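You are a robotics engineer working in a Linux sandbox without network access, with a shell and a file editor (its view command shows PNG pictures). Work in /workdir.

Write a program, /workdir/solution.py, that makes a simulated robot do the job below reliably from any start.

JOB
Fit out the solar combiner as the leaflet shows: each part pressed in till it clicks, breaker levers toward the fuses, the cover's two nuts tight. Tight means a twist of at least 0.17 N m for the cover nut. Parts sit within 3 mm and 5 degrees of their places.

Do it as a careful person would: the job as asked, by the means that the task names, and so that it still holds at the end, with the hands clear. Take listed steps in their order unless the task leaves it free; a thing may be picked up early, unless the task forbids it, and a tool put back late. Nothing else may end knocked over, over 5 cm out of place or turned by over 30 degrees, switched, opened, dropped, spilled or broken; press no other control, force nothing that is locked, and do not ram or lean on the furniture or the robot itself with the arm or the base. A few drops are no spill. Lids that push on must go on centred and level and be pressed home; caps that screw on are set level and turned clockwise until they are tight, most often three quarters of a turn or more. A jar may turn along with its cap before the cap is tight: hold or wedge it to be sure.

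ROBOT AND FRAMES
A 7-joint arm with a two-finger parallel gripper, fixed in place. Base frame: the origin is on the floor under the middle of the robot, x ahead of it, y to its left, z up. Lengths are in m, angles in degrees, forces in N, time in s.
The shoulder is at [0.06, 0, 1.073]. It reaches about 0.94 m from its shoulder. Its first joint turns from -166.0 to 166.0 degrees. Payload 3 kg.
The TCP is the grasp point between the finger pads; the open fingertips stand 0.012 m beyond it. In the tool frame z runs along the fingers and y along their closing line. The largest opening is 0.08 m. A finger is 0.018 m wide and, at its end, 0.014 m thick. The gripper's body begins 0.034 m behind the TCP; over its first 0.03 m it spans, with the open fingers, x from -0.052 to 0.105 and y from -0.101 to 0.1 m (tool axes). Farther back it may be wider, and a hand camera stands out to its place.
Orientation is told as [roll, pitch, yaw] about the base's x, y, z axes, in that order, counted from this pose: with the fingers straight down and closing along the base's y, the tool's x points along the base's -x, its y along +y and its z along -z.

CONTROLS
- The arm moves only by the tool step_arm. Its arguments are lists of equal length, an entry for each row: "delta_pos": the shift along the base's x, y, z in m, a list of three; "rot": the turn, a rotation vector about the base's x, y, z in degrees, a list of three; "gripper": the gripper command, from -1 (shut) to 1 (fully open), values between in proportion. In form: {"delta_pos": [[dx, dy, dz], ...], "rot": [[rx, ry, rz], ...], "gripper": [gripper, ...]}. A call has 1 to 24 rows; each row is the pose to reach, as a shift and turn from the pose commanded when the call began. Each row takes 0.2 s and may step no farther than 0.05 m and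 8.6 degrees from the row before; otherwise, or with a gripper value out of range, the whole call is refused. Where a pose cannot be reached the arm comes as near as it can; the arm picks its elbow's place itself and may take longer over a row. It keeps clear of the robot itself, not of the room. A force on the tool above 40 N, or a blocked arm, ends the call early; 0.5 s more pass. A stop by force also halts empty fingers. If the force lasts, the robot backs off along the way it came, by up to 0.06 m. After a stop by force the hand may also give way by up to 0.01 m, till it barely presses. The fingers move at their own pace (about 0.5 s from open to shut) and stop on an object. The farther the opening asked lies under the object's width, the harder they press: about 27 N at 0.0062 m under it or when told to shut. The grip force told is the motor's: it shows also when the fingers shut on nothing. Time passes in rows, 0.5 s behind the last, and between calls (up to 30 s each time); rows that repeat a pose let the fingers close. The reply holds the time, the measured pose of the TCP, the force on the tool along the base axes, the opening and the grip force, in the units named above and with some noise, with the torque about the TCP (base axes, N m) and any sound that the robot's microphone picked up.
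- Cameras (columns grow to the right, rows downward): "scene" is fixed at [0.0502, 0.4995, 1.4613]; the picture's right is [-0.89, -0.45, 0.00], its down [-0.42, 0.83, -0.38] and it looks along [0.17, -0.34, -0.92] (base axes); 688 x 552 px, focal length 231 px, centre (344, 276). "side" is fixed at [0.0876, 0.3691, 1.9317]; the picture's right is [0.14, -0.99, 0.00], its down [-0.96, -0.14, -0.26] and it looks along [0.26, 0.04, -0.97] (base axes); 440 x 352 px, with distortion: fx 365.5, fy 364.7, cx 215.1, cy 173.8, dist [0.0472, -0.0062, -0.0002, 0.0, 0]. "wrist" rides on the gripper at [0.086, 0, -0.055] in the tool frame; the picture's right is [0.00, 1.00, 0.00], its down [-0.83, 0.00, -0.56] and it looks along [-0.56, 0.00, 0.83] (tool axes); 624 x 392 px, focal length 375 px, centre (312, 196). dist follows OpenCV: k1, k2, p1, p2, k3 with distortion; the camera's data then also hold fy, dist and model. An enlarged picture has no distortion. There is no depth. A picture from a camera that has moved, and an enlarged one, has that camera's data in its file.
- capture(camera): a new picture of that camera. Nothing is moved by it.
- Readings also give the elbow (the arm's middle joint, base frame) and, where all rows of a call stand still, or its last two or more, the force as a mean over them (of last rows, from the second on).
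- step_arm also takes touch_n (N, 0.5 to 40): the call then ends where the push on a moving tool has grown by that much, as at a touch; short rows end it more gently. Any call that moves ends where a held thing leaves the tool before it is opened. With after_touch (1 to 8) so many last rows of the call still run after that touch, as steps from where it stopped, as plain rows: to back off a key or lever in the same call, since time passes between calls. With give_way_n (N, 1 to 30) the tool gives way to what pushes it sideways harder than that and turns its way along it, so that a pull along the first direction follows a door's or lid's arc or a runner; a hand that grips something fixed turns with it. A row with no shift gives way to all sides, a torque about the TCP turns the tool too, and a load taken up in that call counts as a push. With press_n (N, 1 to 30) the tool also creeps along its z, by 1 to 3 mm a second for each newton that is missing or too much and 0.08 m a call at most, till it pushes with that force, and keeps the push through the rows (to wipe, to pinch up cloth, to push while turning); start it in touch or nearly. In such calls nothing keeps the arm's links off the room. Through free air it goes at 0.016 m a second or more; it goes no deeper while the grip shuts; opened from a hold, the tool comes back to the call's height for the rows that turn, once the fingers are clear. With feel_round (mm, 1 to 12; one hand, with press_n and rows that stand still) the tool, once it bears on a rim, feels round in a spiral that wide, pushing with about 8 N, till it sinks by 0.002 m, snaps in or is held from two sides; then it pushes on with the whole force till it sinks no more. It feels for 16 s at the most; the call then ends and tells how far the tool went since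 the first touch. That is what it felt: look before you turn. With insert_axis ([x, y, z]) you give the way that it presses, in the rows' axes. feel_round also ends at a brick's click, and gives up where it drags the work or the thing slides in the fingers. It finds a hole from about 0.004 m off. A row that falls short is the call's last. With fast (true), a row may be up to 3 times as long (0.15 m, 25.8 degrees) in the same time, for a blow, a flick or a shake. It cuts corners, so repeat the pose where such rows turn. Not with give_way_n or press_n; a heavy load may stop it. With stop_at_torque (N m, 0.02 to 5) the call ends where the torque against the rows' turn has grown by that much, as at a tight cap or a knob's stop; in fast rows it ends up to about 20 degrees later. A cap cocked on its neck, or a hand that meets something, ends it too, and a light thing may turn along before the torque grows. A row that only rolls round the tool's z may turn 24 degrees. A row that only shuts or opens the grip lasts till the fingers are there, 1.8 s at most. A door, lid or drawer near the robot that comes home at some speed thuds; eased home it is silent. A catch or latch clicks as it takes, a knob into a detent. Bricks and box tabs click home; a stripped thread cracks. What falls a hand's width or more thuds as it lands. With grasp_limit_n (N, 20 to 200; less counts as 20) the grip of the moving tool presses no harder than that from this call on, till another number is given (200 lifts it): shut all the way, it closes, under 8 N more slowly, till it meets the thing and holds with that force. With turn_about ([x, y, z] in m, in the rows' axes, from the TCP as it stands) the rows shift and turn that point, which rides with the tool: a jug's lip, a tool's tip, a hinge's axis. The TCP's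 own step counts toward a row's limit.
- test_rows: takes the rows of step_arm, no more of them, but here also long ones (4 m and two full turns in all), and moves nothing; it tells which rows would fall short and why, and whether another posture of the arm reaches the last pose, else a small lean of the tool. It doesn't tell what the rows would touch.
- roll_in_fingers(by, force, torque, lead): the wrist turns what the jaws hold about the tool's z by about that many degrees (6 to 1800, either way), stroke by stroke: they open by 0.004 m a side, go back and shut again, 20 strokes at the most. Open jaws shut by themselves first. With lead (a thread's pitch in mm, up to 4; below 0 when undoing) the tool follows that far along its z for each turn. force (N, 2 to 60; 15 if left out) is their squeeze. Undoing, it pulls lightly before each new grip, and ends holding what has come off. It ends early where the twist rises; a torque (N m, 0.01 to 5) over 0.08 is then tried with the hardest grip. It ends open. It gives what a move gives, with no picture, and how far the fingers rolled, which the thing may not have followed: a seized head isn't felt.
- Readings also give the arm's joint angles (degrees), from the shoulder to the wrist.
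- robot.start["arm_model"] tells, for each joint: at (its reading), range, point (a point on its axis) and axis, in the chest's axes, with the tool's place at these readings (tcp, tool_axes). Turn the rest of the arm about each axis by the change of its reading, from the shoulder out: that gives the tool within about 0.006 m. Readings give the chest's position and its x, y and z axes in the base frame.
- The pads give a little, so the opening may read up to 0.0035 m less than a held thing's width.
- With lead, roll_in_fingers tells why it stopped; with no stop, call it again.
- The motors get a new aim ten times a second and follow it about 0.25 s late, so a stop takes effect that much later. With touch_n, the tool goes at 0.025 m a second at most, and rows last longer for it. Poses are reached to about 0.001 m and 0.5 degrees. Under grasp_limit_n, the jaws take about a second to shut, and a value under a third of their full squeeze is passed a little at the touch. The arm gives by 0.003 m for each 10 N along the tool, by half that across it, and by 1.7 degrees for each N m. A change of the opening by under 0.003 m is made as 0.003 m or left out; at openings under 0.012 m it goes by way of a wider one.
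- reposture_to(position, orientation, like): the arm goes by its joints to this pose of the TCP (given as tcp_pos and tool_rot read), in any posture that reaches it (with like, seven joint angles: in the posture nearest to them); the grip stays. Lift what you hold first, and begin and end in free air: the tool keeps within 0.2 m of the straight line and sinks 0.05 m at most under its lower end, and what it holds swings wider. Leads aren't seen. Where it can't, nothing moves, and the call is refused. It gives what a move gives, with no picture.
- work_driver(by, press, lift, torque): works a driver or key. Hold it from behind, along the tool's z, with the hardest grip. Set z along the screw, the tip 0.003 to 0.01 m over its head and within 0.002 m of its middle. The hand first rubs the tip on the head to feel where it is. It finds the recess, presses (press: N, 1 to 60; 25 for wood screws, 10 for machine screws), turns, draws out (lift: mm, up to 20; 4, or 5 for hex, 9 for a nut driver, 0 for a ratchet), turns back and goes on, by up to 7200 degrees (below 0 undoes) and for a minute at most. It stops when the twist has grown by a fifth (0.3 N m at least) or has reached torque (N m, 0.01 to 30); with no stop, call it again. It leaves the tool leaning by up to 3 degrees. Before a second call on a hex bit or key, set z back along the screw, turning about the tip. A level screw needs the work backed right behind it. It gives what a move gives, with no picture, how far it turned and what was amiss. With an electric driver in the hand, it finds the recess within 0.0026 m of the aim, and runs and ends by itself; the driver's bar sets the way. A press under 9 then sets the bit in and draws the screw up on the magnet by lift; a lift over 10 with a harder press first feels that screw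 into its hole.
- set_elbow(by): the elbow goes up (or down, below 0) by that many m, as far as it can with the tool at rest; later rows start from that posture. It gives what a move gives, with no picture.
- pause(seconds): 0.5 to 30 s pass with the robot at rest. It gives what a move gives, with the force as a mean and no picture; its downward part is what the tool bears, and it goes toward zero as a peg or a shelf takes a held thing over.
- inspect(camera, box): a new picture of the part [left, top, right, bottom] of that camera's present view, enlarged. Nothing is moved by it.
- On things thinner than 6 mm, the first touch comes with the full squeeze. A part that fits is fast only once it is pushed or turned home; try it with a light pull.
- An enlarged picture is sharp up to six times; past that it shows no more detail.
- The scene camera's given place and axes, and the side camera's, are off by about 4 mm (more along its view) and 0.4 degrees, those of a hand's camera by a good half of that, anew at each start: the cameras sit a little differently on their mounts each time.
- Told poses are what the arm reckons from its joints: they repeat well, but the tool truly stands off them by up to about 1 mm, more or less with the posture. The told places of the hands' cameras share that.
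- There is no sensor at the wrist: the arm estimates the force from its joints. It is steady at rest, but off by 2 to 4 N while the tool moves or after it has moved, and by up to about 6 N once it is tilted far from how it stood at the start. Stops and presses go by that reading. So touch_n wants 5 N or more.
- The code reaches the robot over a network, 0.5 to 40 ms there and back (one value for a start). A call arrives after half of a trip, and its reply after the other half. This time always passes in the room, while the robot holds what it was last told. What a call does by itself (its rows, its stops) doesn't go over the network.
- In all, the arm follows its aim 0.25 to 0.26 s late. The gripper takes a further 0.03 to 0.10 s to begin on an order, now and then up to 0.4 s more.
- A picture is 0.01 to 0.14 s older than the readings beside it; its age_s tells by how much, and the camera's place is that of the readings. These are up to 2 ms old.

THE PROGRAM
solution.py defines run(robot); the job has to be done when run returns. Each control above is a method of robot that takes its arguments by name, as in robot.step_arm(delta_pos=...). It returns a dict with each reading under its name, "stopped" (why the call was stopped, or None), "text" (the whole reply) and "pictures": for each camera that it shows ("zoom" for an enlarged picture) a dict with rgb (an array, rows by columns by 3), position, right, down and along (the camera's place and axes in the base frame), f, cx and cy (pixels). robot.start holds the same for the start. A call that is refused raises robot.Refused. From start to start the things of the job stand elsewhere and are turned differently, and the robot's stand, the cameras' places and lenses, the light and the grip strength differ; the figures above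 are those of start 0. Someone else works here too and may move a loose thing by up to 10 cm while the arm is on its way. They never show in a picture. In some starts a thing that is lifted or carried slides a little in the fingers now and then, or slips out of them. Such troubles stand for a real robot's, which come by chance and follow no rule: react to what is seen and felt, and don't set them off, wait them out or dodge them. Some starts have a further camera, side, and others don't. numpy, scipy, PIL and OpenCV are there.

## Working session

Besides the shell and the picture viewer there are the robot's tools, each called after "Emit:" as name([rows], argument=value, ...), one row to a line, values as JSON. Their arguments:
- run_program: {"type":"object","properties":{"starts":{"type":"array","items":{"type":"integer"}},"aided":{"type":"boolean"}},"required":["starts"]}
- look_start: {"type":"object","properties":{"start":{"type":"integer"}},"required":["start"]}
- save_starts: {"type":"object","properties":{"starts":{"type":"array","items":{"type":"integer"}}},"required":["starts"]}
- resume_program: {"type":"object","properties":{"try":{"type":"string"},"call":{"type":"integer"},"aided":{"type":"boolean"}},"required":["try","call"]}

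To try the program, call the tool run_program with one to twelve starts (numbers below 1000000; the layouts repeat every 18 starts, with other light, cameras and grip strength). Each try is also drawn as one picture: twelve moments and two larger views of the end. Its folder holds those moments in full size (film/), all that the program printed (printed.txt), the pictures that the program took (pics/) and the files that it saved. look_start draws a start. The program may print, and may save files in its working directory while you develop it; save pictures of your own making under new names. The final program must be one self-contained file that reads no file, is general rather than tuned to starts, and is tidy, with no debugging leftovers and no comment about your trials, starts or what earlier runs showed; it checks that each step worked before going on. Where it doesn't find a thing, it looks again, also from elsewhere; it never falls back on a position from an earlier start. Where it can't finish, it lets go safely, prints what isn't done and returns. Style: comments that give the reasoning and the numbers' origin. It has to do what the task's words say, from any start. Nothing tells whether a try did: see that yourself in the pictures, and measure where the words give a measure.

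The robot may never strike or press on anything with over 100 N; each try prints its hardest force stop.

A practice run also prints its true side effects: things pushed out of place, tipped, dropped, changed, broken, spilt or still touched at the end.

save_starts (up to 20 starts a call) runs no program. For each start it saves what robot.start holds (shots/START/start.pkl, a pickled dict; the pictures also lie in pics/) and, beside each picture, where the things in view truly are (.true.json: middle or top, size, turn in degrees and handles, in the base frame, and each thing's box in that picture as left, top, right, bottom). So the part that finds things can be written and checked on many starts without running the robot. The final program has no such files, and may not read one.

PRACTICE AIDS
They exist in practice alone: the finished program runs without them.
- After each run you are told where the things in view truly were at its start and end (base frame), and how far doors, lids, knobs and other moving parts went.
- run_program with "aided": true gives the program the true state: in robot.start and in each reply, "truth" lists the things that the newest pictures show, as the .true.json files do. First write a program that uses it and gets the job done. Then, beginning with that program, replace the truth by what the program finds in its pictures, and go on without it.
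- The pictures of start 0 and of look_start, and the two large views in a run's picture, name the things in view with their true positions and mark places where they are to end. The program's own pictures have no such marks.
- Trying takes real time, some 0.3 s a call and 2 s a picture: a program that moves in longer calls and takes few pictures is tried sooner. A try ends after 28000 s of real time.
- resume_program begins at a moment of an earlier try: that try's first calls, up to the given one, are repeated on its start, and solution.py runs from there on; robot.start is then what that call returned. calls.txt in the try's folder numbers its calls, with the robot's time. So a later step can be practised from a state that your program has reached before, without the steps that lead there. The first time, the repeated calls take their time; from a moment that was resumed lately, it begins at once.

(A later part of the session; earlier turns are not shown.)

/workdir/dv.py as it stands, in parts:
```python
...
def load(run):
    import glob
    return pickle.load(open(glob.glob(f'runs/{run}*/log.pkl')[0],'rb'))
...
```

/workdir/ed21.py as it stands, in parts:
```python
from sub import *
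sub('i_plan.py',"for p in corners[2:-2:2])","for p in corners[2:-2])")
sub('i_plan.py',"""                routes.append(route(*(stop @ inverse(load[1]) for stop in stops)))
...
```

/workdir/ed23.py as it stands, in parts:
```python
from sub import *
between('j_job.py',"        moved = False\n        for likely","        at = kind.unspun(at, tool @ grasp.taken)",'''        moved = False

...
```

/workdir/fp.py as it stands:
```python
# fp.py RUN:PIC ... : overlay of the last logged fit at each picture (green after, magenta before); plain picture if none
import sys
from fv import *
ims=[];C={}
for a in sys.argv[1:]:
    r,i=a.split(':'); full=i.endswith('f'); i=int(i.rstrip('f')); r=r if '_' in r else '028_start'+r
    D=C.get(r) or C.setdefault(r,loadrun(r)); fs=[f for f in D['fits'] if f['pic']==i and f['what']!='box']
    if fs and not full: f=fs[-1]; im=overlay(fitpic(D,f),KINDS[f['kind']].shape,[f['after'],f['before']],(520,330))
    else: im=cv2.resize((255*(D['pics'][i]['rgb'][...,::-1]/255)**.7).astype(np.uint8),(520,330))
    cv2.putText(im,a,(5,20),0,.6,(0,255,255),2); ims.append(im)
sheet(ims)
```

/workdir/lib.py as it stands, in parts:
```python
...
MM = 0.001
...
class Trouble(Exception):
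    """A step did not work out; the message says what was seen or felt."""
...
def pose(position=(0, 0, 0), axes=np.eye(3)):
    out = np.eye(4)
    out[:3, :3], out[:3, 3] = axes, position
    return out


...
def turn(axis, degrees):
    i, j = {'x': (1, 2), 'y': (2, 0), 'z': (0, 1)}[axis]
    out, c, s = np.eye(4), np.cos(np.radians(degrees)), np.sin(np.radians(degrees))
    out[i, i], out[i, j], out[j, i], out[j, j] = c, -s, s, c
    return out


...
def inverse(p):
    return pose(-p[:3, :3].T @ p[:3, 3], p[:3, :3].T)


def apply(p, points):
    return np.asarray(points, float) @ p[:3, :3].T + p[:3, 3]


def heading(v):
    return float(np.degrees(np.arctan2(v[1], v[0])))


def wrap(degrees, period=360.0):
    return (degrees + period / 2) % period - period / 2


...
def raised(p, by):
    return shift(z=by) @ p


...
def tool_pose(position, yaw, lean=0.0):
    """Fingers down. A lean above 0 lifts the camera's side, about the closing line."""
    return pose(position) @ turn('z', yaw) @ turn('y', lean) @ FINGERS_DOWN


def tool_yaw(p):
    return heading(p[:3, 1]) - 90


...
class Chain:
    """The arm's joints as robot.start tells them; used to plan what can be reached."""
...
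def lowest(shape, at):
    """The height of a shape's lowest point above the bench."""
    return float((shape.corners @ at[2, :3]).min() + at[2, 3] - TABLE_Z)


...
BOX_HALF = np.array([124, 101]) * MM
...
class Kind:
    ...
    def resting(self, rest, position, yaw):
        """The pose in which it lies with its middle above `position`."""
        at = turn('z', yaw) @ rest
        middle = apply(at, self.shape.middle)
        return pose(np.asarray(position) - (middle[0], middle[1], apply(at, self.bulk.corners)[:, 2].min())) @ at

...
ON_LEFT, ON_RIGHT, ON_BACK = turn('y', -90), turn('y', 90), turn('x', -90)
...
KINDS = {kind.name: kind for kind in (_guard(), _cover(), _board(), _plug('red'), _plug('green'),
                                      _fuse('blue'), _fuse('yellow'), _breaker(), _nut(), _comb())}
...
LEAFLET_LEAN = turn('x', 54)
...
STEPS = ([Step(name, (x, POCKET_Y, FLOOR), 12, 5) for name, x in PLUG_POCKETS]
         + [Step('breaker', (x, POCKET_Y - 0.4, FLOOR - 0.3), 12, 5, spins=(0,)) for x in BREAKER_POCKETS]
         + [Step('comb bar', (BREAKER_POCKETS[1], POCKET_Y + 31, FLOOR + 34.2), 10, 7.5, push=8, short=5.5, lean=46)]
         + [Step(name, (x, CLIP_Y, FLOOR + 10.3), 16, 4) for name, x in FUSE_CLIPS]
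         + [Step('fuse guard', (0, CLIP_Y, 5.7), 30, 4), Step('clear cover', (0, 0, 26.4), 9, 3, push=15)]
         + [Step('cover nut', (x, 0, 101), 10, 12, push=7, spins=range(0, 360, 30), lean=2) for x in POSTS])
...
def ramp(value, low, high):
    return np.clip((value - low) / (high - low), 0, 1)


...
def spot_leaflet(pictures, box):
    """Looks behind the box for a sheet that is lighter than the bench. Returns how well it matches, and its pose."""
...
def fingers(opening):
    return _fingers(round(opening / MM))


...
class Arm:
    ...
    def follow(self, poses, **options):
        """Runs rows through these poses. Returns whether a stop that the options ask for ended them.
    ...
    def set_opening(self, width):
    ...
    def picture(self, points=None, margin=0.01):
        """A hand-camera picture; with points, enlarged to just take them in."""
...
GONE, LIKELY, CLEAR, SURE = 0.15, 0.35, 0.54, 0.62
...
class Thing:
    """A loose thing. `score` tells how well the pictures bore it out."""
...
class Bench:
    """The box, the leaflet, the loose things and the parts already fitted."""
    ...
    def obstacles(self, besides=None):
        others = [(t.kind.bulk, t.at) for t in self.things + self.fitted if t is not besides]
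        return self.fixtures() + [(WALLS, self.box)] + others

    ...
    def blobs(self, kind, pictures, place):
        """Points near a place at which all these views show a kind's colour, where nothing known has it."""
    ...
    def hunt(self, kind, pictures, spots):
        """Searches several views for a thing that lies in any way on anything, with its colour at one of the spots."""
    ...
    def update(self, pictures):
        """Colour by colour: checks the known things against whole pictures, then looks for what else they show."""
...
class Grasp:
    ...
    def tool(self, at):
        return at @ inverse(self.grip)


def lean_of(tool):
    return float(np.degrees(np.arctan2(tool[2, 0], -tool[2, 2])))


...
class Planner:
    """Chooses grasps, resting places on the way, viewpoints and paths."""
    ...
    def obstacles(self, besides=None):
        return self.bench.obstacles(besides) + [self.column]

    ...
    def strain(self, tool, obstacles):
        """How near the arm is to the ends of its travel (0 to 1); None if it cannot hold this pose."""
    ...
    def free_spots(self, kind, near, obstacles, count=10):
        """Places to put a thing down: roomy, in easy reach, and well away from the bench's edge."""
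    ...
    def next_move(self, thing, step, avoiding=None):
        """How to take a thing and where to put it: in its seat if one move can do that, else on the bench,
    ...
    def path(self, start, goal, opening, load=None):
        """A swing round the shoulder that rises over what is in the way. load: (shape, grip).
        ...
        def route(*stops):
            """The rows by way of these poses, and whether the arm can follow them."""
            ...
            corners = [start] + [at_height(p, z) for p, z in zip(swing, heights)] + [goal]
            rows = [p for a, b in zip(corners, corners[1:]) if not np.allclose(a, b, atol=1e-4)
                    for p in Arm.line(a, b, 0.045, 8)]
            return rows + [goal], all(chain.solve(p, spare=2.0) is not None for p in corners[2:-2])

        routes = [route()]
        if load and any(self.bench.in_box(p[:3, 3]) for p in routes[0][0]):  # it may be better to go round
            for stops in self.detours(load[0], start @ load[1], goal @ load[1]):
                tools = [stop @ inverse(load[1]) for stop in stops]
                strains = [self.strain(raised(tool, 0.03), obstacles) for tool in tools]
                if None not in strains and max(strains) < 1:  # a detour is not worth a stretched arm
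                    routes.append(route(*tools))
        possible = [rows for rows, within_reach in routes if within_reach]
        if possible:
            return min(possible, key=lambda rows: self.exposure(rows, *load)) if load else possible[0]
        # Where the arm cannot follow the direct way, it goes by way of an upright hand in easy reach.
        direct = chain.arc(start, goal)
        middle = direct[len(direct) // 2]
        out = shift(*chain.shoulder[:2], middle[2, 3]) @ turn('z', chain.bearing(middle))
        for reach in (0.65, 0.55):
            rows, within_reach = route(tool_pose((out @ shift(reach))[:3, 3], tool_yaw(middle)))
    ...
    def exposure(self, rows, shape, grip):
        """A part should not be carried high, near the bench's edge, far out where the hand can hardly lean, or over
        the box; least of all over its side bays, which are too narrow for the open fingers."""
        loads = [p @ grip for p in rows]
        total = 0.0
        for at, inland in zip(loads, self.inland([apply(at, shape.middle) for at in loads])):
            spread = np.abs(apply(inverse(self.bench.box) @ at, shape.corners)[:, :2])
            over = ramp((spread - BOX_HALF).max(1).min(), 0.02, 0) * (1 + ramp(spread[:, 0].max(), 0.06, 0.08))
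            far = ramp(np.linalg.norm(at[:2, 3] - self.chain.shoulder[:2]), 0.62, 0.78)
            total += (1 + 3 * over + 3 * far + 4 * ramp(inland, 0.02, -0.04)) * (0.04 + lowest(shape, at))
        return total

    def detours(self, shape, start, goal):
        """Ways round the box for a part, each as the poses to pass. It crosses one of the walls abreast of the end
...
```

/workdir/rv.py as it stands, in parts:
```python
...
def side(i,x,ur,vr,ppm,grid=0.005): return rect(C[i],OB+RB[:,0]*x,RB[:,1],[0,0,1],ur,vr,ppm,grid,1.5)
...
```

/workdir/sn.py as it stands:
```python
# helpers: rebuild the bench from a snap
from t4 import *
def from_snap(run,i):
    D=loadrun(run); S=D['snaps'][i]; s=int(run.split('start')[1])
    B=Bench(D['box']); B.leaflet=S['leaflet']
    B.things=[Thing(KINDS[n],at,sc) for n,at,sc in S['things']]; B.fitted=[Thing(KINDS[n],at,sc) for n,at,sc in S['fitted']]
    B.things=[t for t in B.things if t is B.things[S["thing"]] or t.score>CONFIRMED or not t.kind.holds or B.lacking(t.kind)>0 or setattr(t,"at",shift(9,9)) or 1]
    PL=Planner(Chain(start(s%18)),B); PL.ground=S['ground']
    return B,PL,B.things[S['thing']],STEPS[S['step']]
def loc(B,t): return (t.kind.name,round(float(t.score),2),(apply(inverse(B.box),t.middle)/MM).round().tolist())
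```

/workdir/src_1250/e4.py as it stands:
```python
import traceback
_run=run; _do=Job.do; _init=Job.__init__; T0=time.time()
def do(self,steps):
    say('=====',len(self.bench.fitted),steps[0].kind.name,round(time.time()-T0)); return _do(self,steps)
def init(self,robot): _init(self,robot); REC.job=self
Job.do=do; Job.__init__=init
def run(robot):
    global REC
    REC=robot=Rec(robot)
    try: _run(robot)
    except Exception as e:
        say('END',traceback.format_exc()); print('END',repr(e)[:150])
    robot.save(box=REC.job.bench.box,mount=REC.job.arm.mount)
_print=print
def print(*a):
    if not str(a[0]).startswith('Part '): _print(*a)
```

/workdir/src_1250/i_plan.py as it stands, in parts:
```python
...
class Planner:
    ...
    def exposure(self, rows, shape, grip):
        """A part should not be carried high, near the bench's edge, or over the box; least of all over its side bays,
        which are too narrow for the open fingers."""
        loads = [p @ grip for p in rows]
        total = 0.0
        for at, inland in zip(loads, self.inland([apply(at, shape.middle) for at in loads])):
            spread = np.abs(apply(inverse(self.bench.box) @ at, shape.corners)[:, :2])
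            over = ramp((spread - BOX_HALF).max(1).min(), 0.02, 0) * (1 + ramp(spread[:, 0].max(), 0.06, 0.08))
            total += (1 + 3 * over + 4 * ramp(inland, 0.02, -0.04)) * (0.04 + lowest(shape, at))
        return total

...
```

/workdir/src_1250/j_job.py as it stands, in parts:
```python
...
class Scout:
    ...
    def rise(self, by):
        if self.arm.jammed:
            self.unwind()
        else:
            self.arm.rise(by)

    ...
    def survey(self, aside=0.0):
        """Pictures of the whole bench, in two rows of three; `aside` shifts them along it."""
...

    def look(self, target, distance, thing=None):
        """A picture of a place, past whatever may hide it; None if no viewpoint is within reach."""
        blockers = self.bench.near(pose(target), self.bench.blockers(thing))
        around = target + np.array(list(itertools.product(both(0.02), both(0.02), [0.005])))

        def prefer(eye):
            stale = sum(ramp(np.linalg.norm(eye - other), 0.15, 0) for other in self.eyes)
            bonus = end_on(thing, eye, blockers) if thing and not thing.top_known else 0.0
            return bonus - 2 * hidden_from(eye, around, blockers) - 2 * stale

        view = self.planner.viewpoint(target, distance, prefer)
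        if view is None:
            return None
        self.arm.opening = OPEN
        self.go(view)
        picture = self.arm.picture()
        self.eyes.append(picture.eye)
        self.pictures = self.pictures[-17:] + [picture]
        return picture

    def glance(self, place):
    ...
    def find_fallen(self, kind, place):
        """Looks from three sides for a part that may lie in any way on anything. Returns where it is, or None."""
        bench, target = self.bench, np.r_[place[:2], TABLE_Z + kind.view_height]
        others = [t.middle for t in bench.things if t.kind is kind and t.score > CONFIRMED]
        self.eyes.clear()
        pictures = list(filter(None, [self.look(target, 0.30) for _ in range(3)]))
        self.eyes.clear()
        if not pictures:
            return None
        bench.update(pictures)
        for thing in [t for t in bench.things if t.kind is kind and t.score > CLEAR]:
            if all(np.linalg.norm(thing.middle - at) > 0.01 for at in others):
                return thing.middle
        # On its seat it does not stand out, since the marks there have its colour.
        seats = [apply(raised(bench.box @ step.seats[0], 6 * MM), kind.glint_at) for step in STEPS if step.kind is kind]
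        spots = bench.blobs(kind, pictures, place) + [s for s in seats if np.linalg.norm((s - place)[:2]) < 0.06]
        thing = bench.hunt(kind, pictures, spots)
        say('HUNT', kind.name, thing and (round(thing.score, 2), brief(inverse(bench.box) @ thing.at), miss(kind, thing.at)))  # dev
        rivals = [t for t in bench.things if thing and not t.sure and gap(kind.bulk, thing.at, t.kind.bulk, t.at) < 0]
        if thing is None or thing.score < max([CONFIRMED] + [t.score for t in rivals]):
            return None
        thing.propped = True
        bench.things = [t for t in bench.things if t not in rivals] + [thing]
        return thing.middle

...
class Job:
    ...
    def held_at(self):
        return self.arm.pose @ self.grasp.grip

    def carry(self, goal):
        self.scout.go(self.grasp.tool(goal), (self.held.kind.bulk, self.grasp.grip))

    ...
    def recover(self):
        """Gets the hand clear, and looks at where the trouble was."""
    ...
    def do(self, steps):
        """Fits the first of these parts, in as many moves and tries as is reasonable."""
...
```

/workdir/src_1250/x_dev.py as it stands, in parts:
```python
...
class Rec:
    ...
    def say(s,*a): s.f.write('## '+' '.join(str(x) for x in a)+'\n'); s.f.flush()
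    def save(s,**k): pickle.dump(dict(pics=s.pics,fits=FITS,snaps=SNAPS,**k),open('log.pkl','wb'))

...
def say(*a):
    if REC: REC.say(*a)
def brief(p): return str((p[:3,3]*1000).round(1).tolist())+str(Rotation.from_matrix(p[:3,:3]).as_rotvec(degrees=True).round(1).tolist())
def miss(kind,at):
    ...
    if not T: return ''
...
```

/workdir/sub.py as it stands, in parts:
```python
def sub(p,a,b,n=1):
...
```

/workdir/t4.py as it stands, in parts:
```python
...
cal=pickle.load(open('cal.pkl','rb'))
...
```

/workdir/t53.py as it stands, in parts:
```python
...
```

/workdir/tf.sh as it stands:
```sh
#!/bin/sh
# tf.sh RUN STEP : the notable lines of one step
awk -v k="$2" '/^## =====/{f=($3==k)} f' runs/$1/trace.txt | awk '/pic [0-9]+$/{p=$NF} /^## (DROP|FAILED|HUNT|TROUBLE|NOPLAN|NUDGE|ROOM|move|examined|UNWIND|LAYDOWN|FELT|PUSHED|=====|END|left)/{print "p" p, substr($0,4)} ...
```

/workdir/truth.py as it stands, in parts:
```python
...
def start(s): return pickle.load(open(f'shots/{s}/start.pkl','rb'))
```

```bash
cd /workdir && cat > t56.py <<'E'
from sn import *
def bench(s,n):
    B=Bench(cal[s][0]); B.leaflet=B.box@pose((0,.27,0))@LEAFLET_LEAN
    B.fitted=[Thing(st.kind,B.box@st.seats[0],1) for st in STEPS[:n]]
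    PL=Planner(Chain(start(s)),B); PL.ground+=[apply(B.box,(x,y,0))[:2] for x in(-.4,.35) for y in(-.2,.2)]
    return B,PL
if __name__=='__main__':
  for s in (1,0,5,7,9,10,12,13):
    B,PL=bench(s,6); inv=inverse(B.box); kind=KINDS['comb bar']
    for p,yaw in (((-.265,.067),0),((-.25,-.1),90),((.25,-.05),200),((-.22,.0),270)):
        at=kind.resting(ON_BACK,apply(B.box,(*p,0)),yaw+heading(B.box[:,0])); th=Thing(kind,at,1)
        mv=PL.next_move(th,STEPS[6])
        if not mv or not mv[2]: continue
        g,goal,seated=mv
        st=raised(g.tool(at),.025); end=g.tool(raised(goal,.03)); load=(kind.bulk,g.grip)
        rows=PL.path(st,end,0.02,load); P=[apply(inv,(r@g.grip)[:3,3]) for r in rows]
        over=sum((np.abs(q[:2])<BOX_HALF+.01).all() for q in P)
        print(s,p,'lean',round(lean_of(end)),'yaw',round(wrap(tool_yaw(end)-heading(B.box[:,0]))),'strain %.1f'%PL.strain(end,PL.obstacles()),'rows',len(rows),'over',over,' '.join('%d,%d'%tuple(q[:2]/MM) for q in P[::4]))
E
python3 t56.py
```

```text
1 (-0.25, -0.1) lean -40 yaw -90 strain 0.0 rows 28 over 7 -228,-100 -222,-48 -219,-5 -213,28 -197,54 -139,76 9,76
1 (0.25, -0.05) lean -40 yaw -90 strain 0.0 rows 58 over 5 242,-29 222,-29 210,-34 207,-40 211,-41 219,-36 227,-23 230,-4 226,16 217,35 204,50 191,60 182,66 144,73 45,70
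0 (-0.25, -0.1) lean -40 yaw 90 strain 1.7 rows 23 over 14 -228,-100 -180,-64 -144,-37 -92,0 -29,38 45,70
5 (-0.25, -0.1) lean -40 yaw -90 strain 0.1 rows 28 over 7 -228,-100 -223,-48 -220,-5 -214,28 -198,54 -140,76 9,76
5 (0.25, -0.05) lean -40 yaw -90 strain 0.1 rows 58 over 5 242,-29 222,-29 211,-34 207,-40 212,-41 220,-36 227,-23 230,-4 226,16 217,35 204,50 191,60 182,66 144,73 45,70
7 (-0.25, -0.1) lean -40 yaw -90 strain 0.0 rows 36 over 8 -228,-100 -215,-91 -208,-90 -202,-99 -191,-116 -160,-128 -45,-117 44,-98 44,37
9 (-0.25, -0.1) lean -40 yaw -90 strain 0.5 rows 34 over 8 -228,-100 -215,-91 -208,-90 -202,-99 -191,-116 -138,-123 11,-124 43,-30 45,70
10 (-0.25, -0.1) lean -40 yaw 90 strain 1.5 rows 23 over 14 -228,-99 -180,-65 -144,-38 -91,-1 -29,37 45,71
13 (-0.25, -0.1) lean -40 yaw 90 strain 1.5 rows 23 over 14 -228,-100 -181,-65 -145,-38 -93,-1 -30,37 45,70
13 (0.25, -0.05) lean -40 yaw 90 strain 1.5 rows 31 over 15 242,-29 203,-17 171,-10 145,-3 129,5 108,22 81,46 45,70
```

```bash
cd /workdir && cat > t57.py <<'E'
from t56 import *
for s in map(int,sys.argv[1:]):
    B,PL=bench(s,6); inv=inverse(B.box); kind=KINDS['comb bar']
    at=kind.resting(ON_BACK,apply(B.box,(-.25,-.1,0)),90+heading(B.box[:,0])); th=Thing(kind,at,1)
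    g,goal,seated=PL.next_move(th,STEPS[6])
    st=raised(g.tool(at),.025); end=g.tool(raised(goal,.03)); load=(kind.bulk,g.grip)
    ex=PL.exposure
    def spy(rows,*l):
        v=ex(rows,*l); print(' ',round(v,1),len(rows),' '.join('%d,%d,%d'%tuple(apply(inv,(p@g.grip)[:3,3])/MM) for p in rows[::-3][:6][::-1])); return v
    PL.exposure=spy; print(s)
    PL.path(st,end,0.02,load)
    print([([(apply(inv,q[:3,3])[:2]/MM).round().astype(int).tolist() for q in stops],[(lambda v: v and round(v,1))(PL.strain(raised(q@inverse(load[1]),.03),PL.obstacles())) for q in stops]) for stops in PL.detours(load[0],st@load[1],end@load[1])][-1])
E
python3 t57.py 1 0
```

```text
1
  13.8 23 -154,0,86 -123,26,125 -81,50,109 -32,64,106 24,70,107 45,70,85
  8.3 28 -213,28,59 -202,48,71 -185,65,85 -101,80,92 9,76,104 45,70,85
  9.1 34 -182,-126,85 -184,-65,86 -181,36,86 -101,80,92 9,76,104 45,70,85
  19.0 27 -49,58,111 18,76,107 94,80,105 177,70,106 78,73,106 45,70,85
  21.0 33 118,-88,105 177,-132,106 182,-31,106 177,70,106 78,73,106 45,70,85
  15.3 28 -51,-74,59 -10,-94,71 31,-121,85 45,-64,101 45,37,113 45,70,85
  11.4 34 -182,-126,85 -100,-118,115 10,-123,113 45,-64,113 45,37,113 45,70,85
([[-178, 132], [45, 132]], [None, None])
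0
  14.9 23 -150,-41,92 -119,-18,131 -77,10,129 -29,38,105 25,63,105 45,70,85
([[-178, 132], [45, 132]], [1.4, 1.3])
```

```bash
cd /workdir && python3 - <<'E'
from sub import *
sub('i_plan.py','''                tools = [stop @ inverse(load[1]) for stop in stops]
                strains = [self.strain(raised(tool, 0.03), obstacles) for tool in tools]
                if None not in strains and max(strains) < 1:  # a detour is not worth a stretched arm
                    routes.append(route(*tools))
''','''                for share in (1, 0.5, 0):  # with less of a lean the hand reaches farther
                    tools = [stop @ inverse(load[1]) for stop in stops]
                    tools = [tool @ turn('y', (share - 1) * lean_of(tool)) for tool in tools]
                    strains = [self.strain(raised(tool, 0.03), obstacles) for tool in tools]
                    if None not in strains and max(strains) < 1:  # a detour is not worth a stretched arm
                        routes.append(route(*tools))
                        break
''')
sub('i_plan.py','''        """A part should not be carried high, near the bench's edge, far out where the hand can hardly lean, or over
        the box; least of all over its side bays, which are too narrow for the open fingers."""
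''','''        """A part should not be carried high, near the bench's edge, or over the box; least of all over its side bays,
        which are too narrow for the open fingers. Nor behind the fitted cover, where the hand cannot lean enough."""
        covered = any(thing.kind.name == 'clear cover' for thing in self.bench.fitted)
''')
sub('i_plan.py','''            far = ramp(np.linalg.norm(at[:2, 3] - self.chain.shoulder[:2]), 0.62, 0.78)
            total += (1 + 3 * over + 3 * far + 4 * ramp(inland, 0.02, -0.04)) * (0.04 + lowest(shape, at))''','''            behind = covered * ramp(apply(inverse(self.bench.box), at[:3, 3])[1], 0.04, 0.09)
            risk = (2 if covered else 5) * over + 6 * behind + 6 * ramp(inland, 0.02, -0.04)
            total += (1 + risk) * (0.04 + lowest(shape, at))''')
E
./build.sh src/x_dev.py src/e4.py; python3 -c "
from lib import *
t=tool_pose((0,0,0),30,-40); print(lean_of(t), lean_of(t@turn('y',20)))"; python3 t56.py;  python3 t53.py | head -9 | cut -c1-80
```

```text
-40.00000000000001 -20.000000000000007
1 (-0.25, -0.1) lean -40 yaw -90 strain 0.0 rows 29 over 4 -228,-100 -224,-29 -220,35 -209,90 -186,136 -64,156 45,121 45,70
1 (0.25, -0.05) lean -40 yaw -90 strain 0.0 rows 60 over 4 242,-29 223,-24 211,-25 208,-26 213,-24 223,-15 232,1 238,25 237,53 229,81 215,106 199,125 184,141 111,150 45,96
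0 (-0.25, -0.1) lean -40 yaw 90 strain 1.7 rows 29 over 5 -228,-100 -222,-61 -217,-15 -206,39 -185,100 -64,125 45,101 45,70
5 (-0.25, -0.1) lean -40 yaw -90 strain 0.1 rows 29 over 4 -228,-100 -225,-29 -221,35 -210,90 -186,136 -65,157 45,121 45,70
5 (0.25, -0.05) lean -40 yaw -90 strain 0.1 rows 60 over 4 242,-29 223,-24 212,-25 209,-26 214,-24 223,-15 233,1 238,25 237,53 229,81 216,106 200,125 184,141 111,150 45,96
7 (-0.25, -0.1) lean -40 yaw -90 strain 0.0 rows 29 over 4 -228,-100 -224,-29 -220,35 -209,89 -185,136 -64,156 45,121 45,70
9 (-0.25, -0.1) lean -40 yaw -90 strain 0.5 rows 30 over 5 -228,-100 -221,-19 -213,54 -197,119 -139,167 9,167 45,116 45,70
10 (-0.25, -0.1) lean -40 yaw 90 strain 1.5 rows 29 over 5 -228,-99 -221,-61 -216,-15 -206,39 -185,100 -64,124 45,101 45,71
13 (-0.25, -0.1) lean -40 yaw 90 strain 1.5 rows 29 over 5 -228,-100 -222,-61 -216,-15 -206,39 -185,100 -65,124 45,101 45,70
13 (0.25, -0.05) lean -40 yaw 90 strain 1.5 rows 35 over 5 242,-29 220,-10 205,3 197,19 194,40 190,70 181,106 78,118 45,70
8.09 15 [[245, -54, 36], [196, -34, 95], [111, -8, 131], [4, 5, 145], [-103, 0, 
9.28 17 [[245, -54, 35], [194, -31, 94], [105, -3, 144], [-8, 12, 145], [-122, 6
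10.67 22 [[245, -54, 34], [188, -47, 98], [96, -47, 131], [-9, -66, 131], [-104,
7.67 14 [[245, -54, 53], [182, -12, 136], [85, 11, 142], [-29, 11, 142], [-103, 
9.02 19 [[245, -54, 47], [192, -102, 114], [162, -103, 136], [160, 0, 136], [47,
10.36 19 [[245, -54, 35], [191, -51, 97], [104, -57, 125], [8, -81, 125], [-77, 
8.68 18 [[245, -54, 47], [192, -102, 114], [122, -128, 136], [8, -120, 136], [-1
17.67 19 [[245, -54, 34], [188, -1, 92], [123, 47, 125], [33, 94, 125], [-68, 12
21.6 20 [[245, -54, 41], [217, 29, 88], [176, 110, 136], [85, 146, 136], [-28, 1
```

```bash
cd /workdir && cat src/e10.py; sed -n 1,150p src/e_vision.py; sed -n 61,100p src/f_fit.py
```

```text
def run(robot):
    global REC
    RUN,k=CASES[min(CASES,key=lambda t:abs(t-robot.start["t"]))]
    st=pickle.load(open(f'/workdir/shots/{int(RUN.split("start")[1])%18}/start.pkl','rb')); lg=pickle.load(open(f'/workdir/runs/{RUN}/log.pkl','rb'))
    robot.start['arm_model']=st['arm_model']
    REC=robot=Rec(robot); job=REC.job=Job(robot); B=job.scout.bench=Bench(lg['box']); job.scout.planner=Planner(job.arm.chain,B); job.arm.mount=lg['mount']
    B.fitted=[Thing(s.kind,B.box@s.seats[0],1) for s in STEPS[:k]]; say('=====',k,'x',0); n=[0]; nudge=job.nudge
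    def limited(t):
        n[0]+=1
        if n[0]>8: raise KeyError('enough')
        return nudge(t)
    job.nudge=limited
    try:
        lost=Thing(STEPS[k].kind,job.arm.pose,0); job.arm.opening=job.arm.width; job.arm.rise(.08)
        wide=job.scout.survey(); B.leaflet=spot_leaflet(wide,B.box)[1]; B.update(wide)
        job.lost=lost; job.recover(); job.do(STEPS[k:]); print('ok')
    except Exception as e: print(traceback.format_exc()[-300:])
    robot.save(box=B.box,mount=job.arm.mount)
CASES={1088.3:('033_start90',11),1066.3:('033_start92',11),640.6:('033_start88',6)}


# ---------------------------------------------------------------- pictures

def ramp(value, low, high):
    return np.clip((value - low) / (high - low), 0, 1)


def grey_of(rgb):
    """The colour cast: the median tint of the pixels that are nearly grey, as most of the room is."""
    pixels = np.asarray(rgb, np.float32)[::3, ::3].reshape(-1, 3) + 1
    tint = pixels / pixels.mean(1, keepdims=True)
    plain = (np.ptp(tint, axis=1) < 0.3) & (pixels.mean(1) > 25) & (pixels.max(1) < 245)
    return np.median(tint[plain], axis=0) if plain.sum() > 50 else np.ones(3, np.float32)


# The kit's colours in the plane (log red/green, log green/blue): hue, its spread and the least strength.
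HUES = {'red': (0, 12, 0.20), 'orange': (40, 12, 0.42), 'copper': (40, 15, 0.12), 'wood': (51, 10, 0.14),
        'yellow': (79, 9, 0.26), 'green': (139, 20, 0.12), 'blue': (-115, 20, 0.12)}


class Picture:
    """A picture with its camera. `mount` corrects the told camera pose, in the camera's own axes.

    blockers: (shape, pose) of what stands in the way of the view.
    """

    def __init__(self, data, mount=np.eye(4), blockers=()):
        axes = Rotation.from_matrix(np.c_[data['right'], data['down'], data['along']]).as_matrix()
        self.told = pose(data['position'], axes)
        self.focus = np.array([data['f'], data.get('fy', data['f'])])
        self.centre = np.array([data['cx'], data['cy']]) - 0.5
        self.bend = data.get('dist', (0, 0))[:2]
        self.rgb = cv2.GaussianBlur(np.asarray(data['rgb'], np.float32), (0, 0), 0.8)
        self.grey = grey_of(self.rgb)
        self.size = np.array(self.rgb.shape[1::-1])
        self.blockers, self.line_maps = list(blockers), {}
        self.remount(mount)

    def remount(self, mount):
        self.pose = self.told @ mount
        self.eye = self.pose[:3, 3]

    def project(self, points):
        local = (np.asarray(points) - self.eye) @ self.pose[:3, :3]
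        flat = local[..., :2] / np.maximum(local[..., 2:], 1e-3)
        r2 = np.minimum((flat ** 2).sum(-1, keepdims=True), 2.0)
        return flat * (1 + self.bend[0] * r2 + self.bend[1] * r2 ** 2) * self.focus + self.centre

    def point_at(self, pixel, z):
        """Where the hand camera's line of sight through a pixel has height z."""
        ray = self.pose[:3, :3] @ np.r_[(pixel - self.centre) / self.focus, 1]
        return self.eye + ray * (z - self.eye[2]) / min(ray[2], -0.05)

    def scale(self, points):
        """Pixels per metre at these points."""
        return self.focus[0] / np.maximum((np.asarray(points) - self.eye) @ self.pose[:3, 2], 1e-3)

    def shows(self, pixels, border=2):
        return ((pixels >= border) & (pixels <= self.size - 1 - border)).all(-1)

    def sample(self, pixels, image):
        grid = np.clip(pixels, -9, 9999).astype(np.float32).reshape(-1, pixels.shape[-2], 2)
        values = cv2.remap(image, grid, None, cv2.INTER_LINEAR, borderMode=cv2.BORDER_REPLICATE)
        return values.reshape(pixels.shape[:-1] + values.shape[2:])

    def unblocked(self, points, blockers=()):
        seen = self.shows(self.project(points), 4)
        for shape, where in self.blockers + list(blockers):
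            back = inverse(where)
            seen[seen] = ~shape.hides(apply(back, points[seen]), apply(back, self.eye), grown=1.5 * MM)
        return seen

    def share_seen(self, shape, at, blockers=()):
        """The share of a shape's edges that nothing hides."""
        return self.unblocked(apply(at, shape.point[shape.edges(at, self.eye)]), blockers).mean()

    def colours(self):
        """How much each pixel looks like each of the kit's colours, 0 to 1."""
        logs = np.log(self.rgb / self.grey + 12).astype(np.float32)  # the offset calms the grain in dark places
        warm, sunny = logs[..., 0] - logs[..., 1], logs[..., 1] - logs[..., 2]
        hue, strength = np.degrees(np.arctan2(sunny, warm)), np.hypot(warm, sunny)
        maps = {name: ramp(np.abs(wrap(hue - middle)), spread + 9, spread) * ramp(strength, least, least + 0.12)
                for name, (middle, spread, least) in HUES.items()}
        maps['wood'] *= ramp(strength, 0.62, 0.52)
        maps['plain'] = ramp(strength, 0.24, 0.12)
        # Dark and pale are told against the surroundings, since the light falls off along the bench.
        light = logs.mean(2)
        around = cv2.medianBlur(cv2.resize(light * 40, None, fx=0.25, fy=0.25).astype(np.uint8), 31)
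        light -= cv2.resize(around, tuple(self.size)).astype(np.float32) / 40
        maps['dark'] = maps['plain'] * ramp(light, -0.12, -0.40)
        maps['pale'] = maps['plain'] * ramp(light, -0.60, 0.15)
        return maps

    def lines(self, colour):
        """The direction of edges as a vector at twice their angle, about 1 long on the sharpest edge nearby."""
        if colour not in self.line_maps:
            layers = np.dstack([np.sqrt(self.rgb + 8), cv2.GaussianBlur(self.colours[colour], (0, 0), 0.8) * 2.5])
            dx, dy = (cv2.Sobel(layers, -1, *order) / 8 for order in ((1, 0), (0, 1)))
            xx, yy, xy = (dx * dx).sum(2), (dy * dy).sum(2), (dx * dy).sum(2)
            sharpest = cv2.dilate(xx + yy, np.ones((5, 5), np.uint8)) + 0.25 ** 2
            doubled = np.dstack([xx - yy, 2 * xy]) / sharpest[..., None]
            self.line_maps[colour] = 1.4 * cv2.GaussianBlur(doubled, (0, 0), 1)
        return self.line_maps[colour]

    def outside(self, shapes, colour=None):
        """A map that is 0 on and just around these shapes, or their pieces of one colour, and 1 elsewhere."""
        free = np.ones(self.rgb.shape[:2], np.float32)
        for shape, at in shapes:
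            for corners in [corners for corners, own in shape.pieces if colour in (None, own)]:
                outline = cv2.convexHull(self.project(apply(at, corners)).clip(-5000, 5000).round().astype(np.int32))
                cv2.fillConvexPoly(free, outline, 0)
                cv2.polylines(free, [outline], True, 0, 5)
        return free

    def colour_match(self, shape, at, offsets=np.zeros((1, 2)), blockers=()):
        """How well a shape's colours are borne out (0 to 1), for each of some shifts in pixels."""
        matches = []
        for colour, points, weight in shape.faces(at, self.eye):
            seen = self.unblocked(points, blockers)
            if seen.any():
                values = self.sample(self.project(points[seen]) + offsets[:, None], self.colours[colour])
                matches.append(values @ weight[seen] / weight[seen].sum())
        return np.mean(matches, axis=0) if matches else np.zeros(len(offsets))

    def line_match(self, shape, at, offsets, colour):
        """How well a shape's edges are borne out (0 to 1), for each of some shifts in pixels."""
        index = shape.edges(at, self.eye)[::2]
        points = apply(at, shape.point[index])
        pixels = self.project(points)
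        dx, dy = (self.project(points + shape.tangent[index] @ at[:3, :3].T * MM) - pixels).T
        wanted = np.c_[dy * dy - dx * dx, -2 * dx * dy] * (self.shows(pixels) / (dx * dx + dy * dy + 1e-9))[:, None]
        found = self.sample(pixels + offsets[:, None], self.lines(colour)).reshape(len(offsets), -1)
        return (found @ wanted.ravel().astype(np.float32)).clip(0) / len(index)

    def outline_match(self, shape, at, offsets, colour):
        """How well a colour stops at the outline of a shape's part of that colour (0 to 1), for each shift."""
        outline = cv2.convexHull(self.project(apply(at, shape.parts[colour])).astype(np.float32))[:, 0]
        sides = np.roll(outline, -1, 0) - outline
        lengths = np.linalg.norm(sides, axis=1) + 1e-6
        ends = np.cumsum(lengths)
        along = (np.arange(32) + 0.5) / 32 * ends[-1]
        k = np.searchsorted(ends, along)
        pixels = outline[k] + sides[k] * (1 + (along - ends[k]) / lengths[k])[:, None]
        outward = 2 * sides[k, ::-1] * (1, -1) / lengths[k, None]
        inner, outer = (self.sample(pixels + side * outward + offsets[:, None], self.colours[colour])
                        for side in both(1))
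        return (inner - outer).mean(1).clip(0)


    freedom: how far it may plausibly be shifted along (mm) and turned about (degrees) each of `axes`.
    Returns the pose and the share of its visible edges that the pictures bear out.
    """
    frame = pose(apply(at, shape.middle), axes)
    start, moved = inverse(frame) @ at, np.zeros(6)
    stiffness = np.diag(1 / np.r_[np.array(freedom[:3]) * MM, np.radians(freedom[3:])] ** 2)
    spread = reach * MM * 0.7
    while True:
        found = [e for e in (Edges(p, shape, at, 2 * spread, blockers) for p in pictures) if len(e)]
        count = sum(map(len, found))
        if count < 12:
            return at, 0.0
        for _ in range(4):
            normal, right = stiffness.copy(), -stiffness @ moved
            for edges in found:
                miss, trust = edges.misses(at, spread)
                points, across = edges.gradient(at)
                rows = np.c_[across @ axes, np.cross(points - apply(at, shape.middle), across) @ axes]
                weighted = rows.T * trust * min(1, INDEPENDENT / count) / max(EDGE_NOISE, spread / 2) ** 2
                normal, right = normal + weighted @ rows, right + weighted @ miss
            moved = moved + np.linalg.solve(normal, right)
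            at = frame @ twist(moved) @ start
        if spread < 0.5 * MM:
            return at, float(np.concatenate([e.misses(at, 0.5 * MM)[1] for e in found]).mean())
        spread *= 0.55


def support(shape, at, picture, blockers):
    """How many of a shape's edge samples a picture bears out."""
    edges = Edges(picture, shape, at, MM, blockers)
    return edges.misses(at, 0.5 * MM)[1].sum() if len(edges) else 0.0


def calibrate(box, pictures):
    """Finds the box's pose and the hand camera's mounting error from views of the box from several places.

    Each view may be a little off by itself too, as the arm's reckoning is.
    Returns the box's pose and the mount's correction.
    """
```

```bash
cd /workdir && cat src/e7.py; sed -n 150,185p src/e_vision.py; grep -n "" runs/044_start127/calls.txt | sed -n 264,268p | cut -c1-100
```

```text
import traceback
class DropJob(Job):
    rng=None; P=0.3
    def carry(self, goal):
        arm=self.arm; tool=self.grasp.tool
        rows=self.planner.path(arm.pose,tool(goal),arm.opening,(self.held.kind.bulk,self.grasp.grip))
        if self.rng.random()>self.P*min(1.3,len(rows)/13) or self.count>=2: return Job.carry(self,goal)
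        self.count+=1
        k=int(self.rng.integers(len(rows))); k0=max(0,k-8)
        if k0: arm.follow(rows[:k0])
        rr=rows[k0:k+2]; g=min(1,2*(self.grasp.width+.012)/OPEN-1); n=max(0,len(rr)-2)
        arm.holding=False
        arm.note(arm.robot.step_arm(delta_pos=[(p[:3,3]-arm.commanded[:3,3]).tolist() for p in rr+rr[-1:]],
            rot=[turn_between(arm.commanded,p).tolist() for p in rr+rr[-1:]],gripper=[-1]*n+[g]*(len(rr)+1-n)))
        arm.opening=arm.width
        say('DROP',self.held.kind.name,(apply(inverse(self.bench.box),self.held_at()[:3,3])/MM).round().tolist(),'pic',len(REC.pics))
        raise Trouble('the part slipped out of the fingers')
def run(robot):
    global REC
    REC=robot=Rec(robot); job=REC.job=DropJob(robot); t0=time.time(); k=-1; bad=[]
    job.rng=np.random.default_rng(int(robot.start['pictures']['wrist']['rgb'].sum())+SEED)
    try:
        job.scout.begin(robot.start); say('box',brief(job.bench.box),brief(job.arm.mount),[(t.kind.name,round(t.score,2)) for t in job.bench.things])
        while len(job.bench.fitted)<len(STEPS):
            k=len(job.bench.fitted); job.count=0
            say('=====',k,STEPS[k].kind.name,round(time.time()-t0))
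            try: job.do(STEPS[k:])
            except Trouble as t:
                say('FAILED',k,t); bad.append(k)
                if len(bad)>2: break
                job.recover()
                if len(job.bench.fitted)==k: job.bench.fitted.append(Thing(STEPS[k].kind,shift(9,9),1))
        print('done',bad,round(time.time()-t0))
    except Exception as e:
        say('END',traceback.format_exc()); print('END',k,repr(e)[:150])
    robot.save(box=job.bench.box,mount=job.arm.mount)
SEED=5
_print=print
def print(*a):
    if not str(a[0]).startswith('Part '): _print(*a)

    def likeliest(self, shape, poses, span, colour):
        """Tries these poses, each slid by up to `span` m along the bench. Returns the few that match best."""
        scale = self.scale(apply(poses[0], shape.middle))
        steps = np.linspace(-span, span, 2 * int(span / max(2 * MM, 1.5 / scale)) + 3) * scale
        offsets = np.array(list(itertools.product(steps, steps)))
        scores = [self.line_match(shape, at, offsets, colour) for at in poses]
        if colour != 'dark':  # shadows run on from dark things
            scores = [(score + self.outline_match(shape, at, offsets, colour)) / 2 for score, at in zip(scores, poses)]
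        finds = []
        for score, at in sorted(zip(scores, poses), key=lambda pair: -pair[0].max())[:6]:
            likely = np.argsort(-score)[:30]
            score = score[likely] * (0.3 + 0.7 * self.colour_match(shape, at, offsets[likely]))
            finds += [(value, at, offsets[k]) for value, k in zip(score, likely)]
        finds.sort(key=lambda find: -find[0])
        chosen = []
        for value, at, offset in finds:
            if value < max(0.15, 0.8 * finds[0][0]) or len(chosen) == 3:
                break
            middle = apply(at, shape.middle)
            at = pose(self.point_at(self.project(middle) + offset, middle[2]) - middle) @ at
            if all(np.abs(apply(at - other, shape.corners)).max() > 3.5 * MM for other in chosen):
                chosen.append(at)
        return chosen

    def spread_out(self, colour, width, free):
        """A colour's map, blurred to suit patches `width` m wide; the same with a peak on each patch; and the blur."""
        sigma = 0.4 * width * self.scale(self.point_at(self.centre, TABLE_Z))
        level = cv2.GaussianBlur(self.colours[colour] * free * self.outside(self.blockers), (0, 0), sigma)
        return level, level + cv2.GaussianBlur(level, (0, 0), 1.5 * sigma), sigma

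    def patches(self, colour, width, known):
        """The middles (pixels) of patches of a colour, about `width` m wide or more, that no known shape explains."""
        level, height, sigma = self.spread_out(colour, width, self.outside(known))
        window = np.ones((2 * int(2 * sigma) + 1,) * 2, np.uint8)
        rows, columns = np.nonzero((height >= cv2.dilate(height, window)) & (level > 0.3))
264:264 452.5 s step_arm
265:265 452.6 s capture
266:266 457.9 s step_arm
267:267 458.9 s step_arm
268:268 460.4 s step_arm
```

```bash
cd /workdir && python3 - <<'E'
from sub import *
sub('j_job.py','''    def look(self, target, distance, thing=None):
        """A picture of a place, past whatever may hide it; None if no viewpoint is within reach."""
''','''    def look(self, target, distance, thing=None, span=None):
        """A picture of a place, past whatever may hide it; None if no viewpoint is within reach.

        span: it is enlarged to take in only so much to each side.
        """
''')
sub('j_job.py','''        picture = self.arm.picture()
        self.eyes.append(picture.eye)
        self.pictures = self.pictures[-17:] + [picture]
        return picture
''','''        picture = self.arm.picture([target], span) if span else self.arm.picture()
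        self.eyes.append(picture.eye)
        self.pictures = self.pictures[-17:] + [picture] * (not span)
        return picture

    def look_round(self, target, distance, span=None):
        """Pictures of a place from three sides."""
        self.eyes.clear()
        pictures = list(filter(None, [self.look(target, distance, span=span) for _ in range(3)]))
        self.eyes.clear()
        return pictures
''')
sub('j_job.py','''        self.eyes.clear()
        pictures = list(filter(None, [self.look(target, 0.30) for _ in range(3)]))
        self.eyes.clear()
        if not pictures:
''','''        pictures = self.look_round(target, 0.30)
        if not pictures:
''')
sub('j_job.py','''miss(kind, thing.at)))  # dev
        rivals =''','''miss(kind, thing.at)))  # dev
        if thing and 2 * GONE < thing.score < SURE:  # faint edges, dark on dark, show better when enlarged
            close = self.look_round(thing.middle, 0.25, kind.bulk.radius + 0.04)
            spots = [apply(thing.at, kind.glint_at)] + bench.blobs(kind, close, thing.middle)[:2] if close else []
            thing = max(filter(None, [thing, bench.hunt(kind, close, spots)]), key=lambda t: t.score)
            say('HUNT close', kind.name, thing and (round(thing.score, 2), brief(inverse(bench.box) @ thing.at), miss(kind, thing.at)))  # dev
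        rivals =''')
E
cat > src/e12.py <<'E'
import traceback
class DropJob(Job):
    left=4
    def insert(self,step,planned):
        if self.left<=0: raise KeyError('enough')
        self.left-=1; arm=self.arm; r=self.rng
        p=(r.uniform(-.11,.11),r.choice([r.uniform(-.08,.05),r.uniform(.06,.095)]))
        goal=pose(self.bench.box[:3,:3]@np.r_[np.array(p)-(.0455,.071),0])@raised(planned,.05)
        self.carry(goal); arm.set_opening(self.grasp.width+.012); arm.follow([arm.pose]*2)
        say('DROP',self.held.kind.name,(apply(inverse(self.bench.box),self.held_at()[:3,3])/MM).round().tolist(),'pic',len(REC.pics))
        raise Trouble('the part slipped out of the fingers')
def run(robot):
    global REC
    RUN,k=CASES[min(CASES,key=lambda t:abs(t-robot.start["t"]))]
    st=pickle.load(open(f'/workdir/shots/{int(RUN.split("start")[1])%18}/start.pkl','rb')); lg=pickle.load(open(f'/workdir/runs/{RUN}/log.pkl','rb'))
    robot.start['arm_model']=st['arm_model']
    REC=robot=Rec(robot); job=REC.job=DropJob(robot); B=job.scout.bench=Bench(lg['box']); job.scout.planner=Planner(job.arm.chain,B); job.arm.mount=lg['mount']
    job.rng=np.random.default_rng(SEED+int(robot.start['t']))
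    B.fitted=[Thing(s.kind,B.box@s.seats[0],1) for s in STEPS[:k]]; say('=====',k,'x',0)
    try:
        lost=Thing(STEPS[k].kind,job.arm.pose,0); job.arm.opening=job.arm.width; job.arm.rise(.08)
        wide=job.scout.survey(); B.leaflet=spot_leaflet(wide,B.box)[1]; B.update(wide)
        if not any(t.kind is lost.kind and t.sure for t in B.things): job.lost=lost; job.recover()
        job.do(STEPS[k:]); print('ok')
    except Exception as e: print(traceback.format_exc()[-100:])
    robot.save(box=B.box,mount=job.arm.mount)
SEED=1
CASES={457.9:('044_start127',6)}
_print=print
def print(*a):
    if not str(a[0]).startswith('Part '): _print(*a)
E
./build.sh src/x_dev.py src/e12.py; for s in 126 128 131 133 134 135 137; do awk '/^## ===== 6/{print FILENAME, last; exit} /^\[[0-9]+\] t/{last=$1" "$2}' runs/044_start$s/trace.txt; done
```

```text
runs/044_start126/trace.txt [210] t346.8
runs/044_start128/trace.txt [246] t434.3
runs/044_start131/trace.txt [241] t394.2
runs/044_start133/trace.txt [231] t394.4
runs/044_start134/trace.txt [232] t370.9
runs/044_start135/trace.txt [221] t393.8
runs/044_start137/trace.txt [245] t418.4
```

Emit:
resume_program(try="044_start127", call=266, aided=true)

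```text
start 127: the program ran to its end; ended at 957 s after 166 calls; force stops 0; side effects: none; picture: runs/045_start127/film.png
truly, at the start (base frame, m): clear cover middle [0.682, 0.246, 0.787], turned -50.0 degrees; blue string fuse middle [0.046, 0.644, 0.755], turned -47.0 degrees; yellow string fuse middle [0.073, 0.615, 0.755], turned -47.0 degrees; yellow string fuse middle [0.128, 0.556, 0.755], turned -47.0 degrees; blue string fuse middle [0.101, 0.585, 0.755], turned -47.0 degrees; fuse guard middle [0.143, 0.804, 0.766], turned -147.0 degrees; red surge plug middle [0.237, 0.59, 0.749], turned 156.0 degrees; circuit breaker middle [0.475, 0.218, 0.777], turned -70.0 degrees; green surge plug middle [0.385, 0.649, 0.749], turned -79.0 degrees; circuit breaker middle [0.488, 0.121, 0.777], turned -20.0 degrees; red surge plug middle [0.178, 0.391, 0.749], turned -163.0 degrees; circuit breaker middle [0.567, 0.102, 0.777], turned -57.0 degrees; comb bar middle [0.507, 0.532, 0.746], turned 78.0 degrees; cover nut middle [0.382, 0.745, 0.752], turned 136.0 degrees; cover nut middle [0.355, 0.226, 0.752], turned 127.0 degrees; fuse board middle [0.105, 0.581, 0.749], turned -47.0 degrees
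truly, at the end (base frame, m): clear cover middle [0.683, 0.245, 0.787], turned -49.0 degrees; blue string fuse middle [0.046, 0.644, 0.755], turned -47.0 degrees; yellow string fuse middle [0.073, 0.615, 0.755], turned -47.0 degrees; yellow string fuse middle [0.128, 0.556, 0.755], turned -47.0 degrees; blue string fuse middle [0.101, 0.585, 0.755], turned -47.0 degrees; fuse guard middle [0.143, 0.804, 0.766], turned -147.0 degrees; red surge plug middle [0.373, 0.475, 0.783], turned 135.0 degrees; circuit breaker middle [0.453, 0.396, 0.793], turned -45.0 degrees; green surge plug middle [0.389, 0.459, 0.783], turned 135.0 degrees; circuit breaker middle [0.438, 0.411, 0.793], turned -45.0 degrees; red surge plug middle [0.404, 0.445, 0.783], turned 135.0 degrees; circuit breaker middle [0.468, 0.38, 0.793], turned -45.0 degrees; comb bar middle [0.532, 0.329, 0.746], turned -95.0 degrees; cover nut middle [0.382, 0.745, 0.752], turned 136.0 degrees; cover nut middle [0.355, 0.226, 0.752], turned 127.0 degrees
ouble(f'the {step.kind.name} cannot be reached')
<run_path>.Trouble: the comb bar cannot be reached
```

```bash
cd /workdir && N=45 W=130 sh tf.sh 045_start127 6; grep -c . runs/045_start127/trace.txt
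```

```text
p ===== 6 x 0
p8 HUNT comb bar ((0.54),'[-18,64.3,15.6][-49.7,1.6,-4.4]','te [0.1,0.4,1.2] z 0.771 tilt 49')
p11 HUNT close comb bar ((0.58),'[-18.1,63.9,16.3][-50.4,2.1,-4.3]','te [0.1,0.6,0.6] z 0.771 tilt 49')
p12 examined comb bar [((0.58),'te [0.1,0.6,0.6] z 0.771 tilt 49')]
p12 move comb bar -30 20 20 True from [-17,81,30]
p15 DROP comb bar [26,63,105] pic 15
p18 examined comb bar [((0.69),'te [-0.6,0.3,-0.2] z 0.746 tilt 90')]
p18 move comb bar 10 10 20 False from [2,145,6]
p21 move comb bar 50 -40 20 True from [-265,80,6]
p24 DROP comb bar [104,5,107] pic 24
p27 examined comb bar [((0.61),'te [-0.2,-0.5,-0.3] z 0.746 tilt 90')]
p27 NOPLAN comb bar
p28 examined comb bar [((0.66),'te [-0.8,-1.6,0.2] z 0.746 tilt 90')]
p28 NOPLAN comb bar
p29 examined clear cover [((0.74),'te [0.1,0.2,-0.5] z 0.787 tilt 0')]
p29 NOPLAN clear cover
p29 TROUBLE the comb bar cannot be reached
p31 examined comb bar [((0.54),'te [-0.4,-0.5,-0] z 0.746 tilt 90')]
p31 NOPLAN comb bar
p32 examined comb bar [((0.62),'te [-0.2,-0.6,0.1] z 0.746 tilt 90')]
p32 NOPLAN comb bar
p33 examined clear cover [((0.81),'te [-1.1,1.3,0.4] z 0.787 tilt 0')]
p33 NOPLAN clear cover
p33 TROUBLE the comb bar cannot be reached
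p35 examined comb bar [((0.66),'te [-0.3,-0.5,0.1] z 0.746 tilt 90')]
p35 NOPLAN comb bar
p36 examined clear cover [((0.77),'te [-0.1,-1,-0.5] z 0.787 tilt 0')]
p36 NOPLAN clear cover
p36 TROUBLE the comb bar cannot be reached
p38 examined comb bar [((0.4),'te [0,-2,0.3] z 0.746 tilt 90')]
p39 examined comb bar []
p46 examined comb bar [((0.65),'te [-0.5,-0.4,0.1] z 0.746 tilt 90')]
p46 NOPLAN comb bar
p47 examined clear cover [((0.83),'te [0.1,0,-0.3] z 0.787 tilt 0')]
p47 NOPLAN clear cover
p47 TROUBLE the comb bar cannot be reached
p49 examined comb bar [((0.6),'te [-0.2,-0.3,-0.2] z 0.746 tilt 90')]
p49 move comb bar -10 -10 58 False from [149,49,6]
p50 TROUBLE the fingers met something on the way to the comb bar
p52 examined comb bar [((0.37),'te [-0,-0.2,0.1] z 0.746 tilt 90')]
p53 examined comb bar [((0.6),'te [-0,-1,-0] z 0.746 tilt 90')]
p53 NOPLAN comb bar
p54 examined comb bar [((0.44),'te [-0,-1,-0] z 0.746 tilt 90')]
p55 examined comb bar [((0.61),'te [-1.1,-2.4,0.3] z 0.746 tilt 90')]
p55 NOPLAN comb bar
232
```

```bash
cd /workdir && python3 fp.py 045_start127:25f 045_start127:27f 045_start127:29f; cat > t58.py <<'E'
from sn import *
B,PL,th,st=from_snap('045_start127',2); inv=inverse(B.box)
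for t in B.things: print(loc(B,t),round(heading((inv@t.at)[:3,0])))
print(loc(B,th)); print([(apply(inv,s)/MM).round().tolist() for s in PL.free_spots(th.kind,th.middle,PL.obstacles(th))])
print((apply(inv,np.c_[PL.ground,np.zeros(len(PL.ground))])[:,:2]/MM).round().tolist())
E
python3 t58.py
```

```text
('fuse guard', 0.75, [-462.0, 110.0, 25.0]) 78
('clear cover', 0.74, [313.0, 96.0, 84.0]) 175
('fuse board', 0.72, [-332.0, -75.0, 3.0]) -2
('blue fuse', 0.65, [-338.0, -75.0, 15.0]) 175
('blue fuse', 0.7, [-418.0, -72.0, 14.0]) 178
('yellow fuse', 0.61, [-298.0, -76.0, 14.0]) 177
('yellow fuse', 0.62, [-378.0, -73.0, 14.0]) 178
('cover nut', 0.68, [-252.0, 237.0, 12.0]) 45
('cover nut', 0.64, [97.0, -149.0, 12.0]) 45
('comb bar', 0.56, [149.0, 49.0, 6.0]) 130
('clear cover', 0.74, [313.0, 96.0, 84.0])
[]
[[-418.0, -72.0], [97.0, -149.0], [313.0, 96.0], [313.0, 97.0], [-252.0, 237.0], [-462.0, 110.0]]
```

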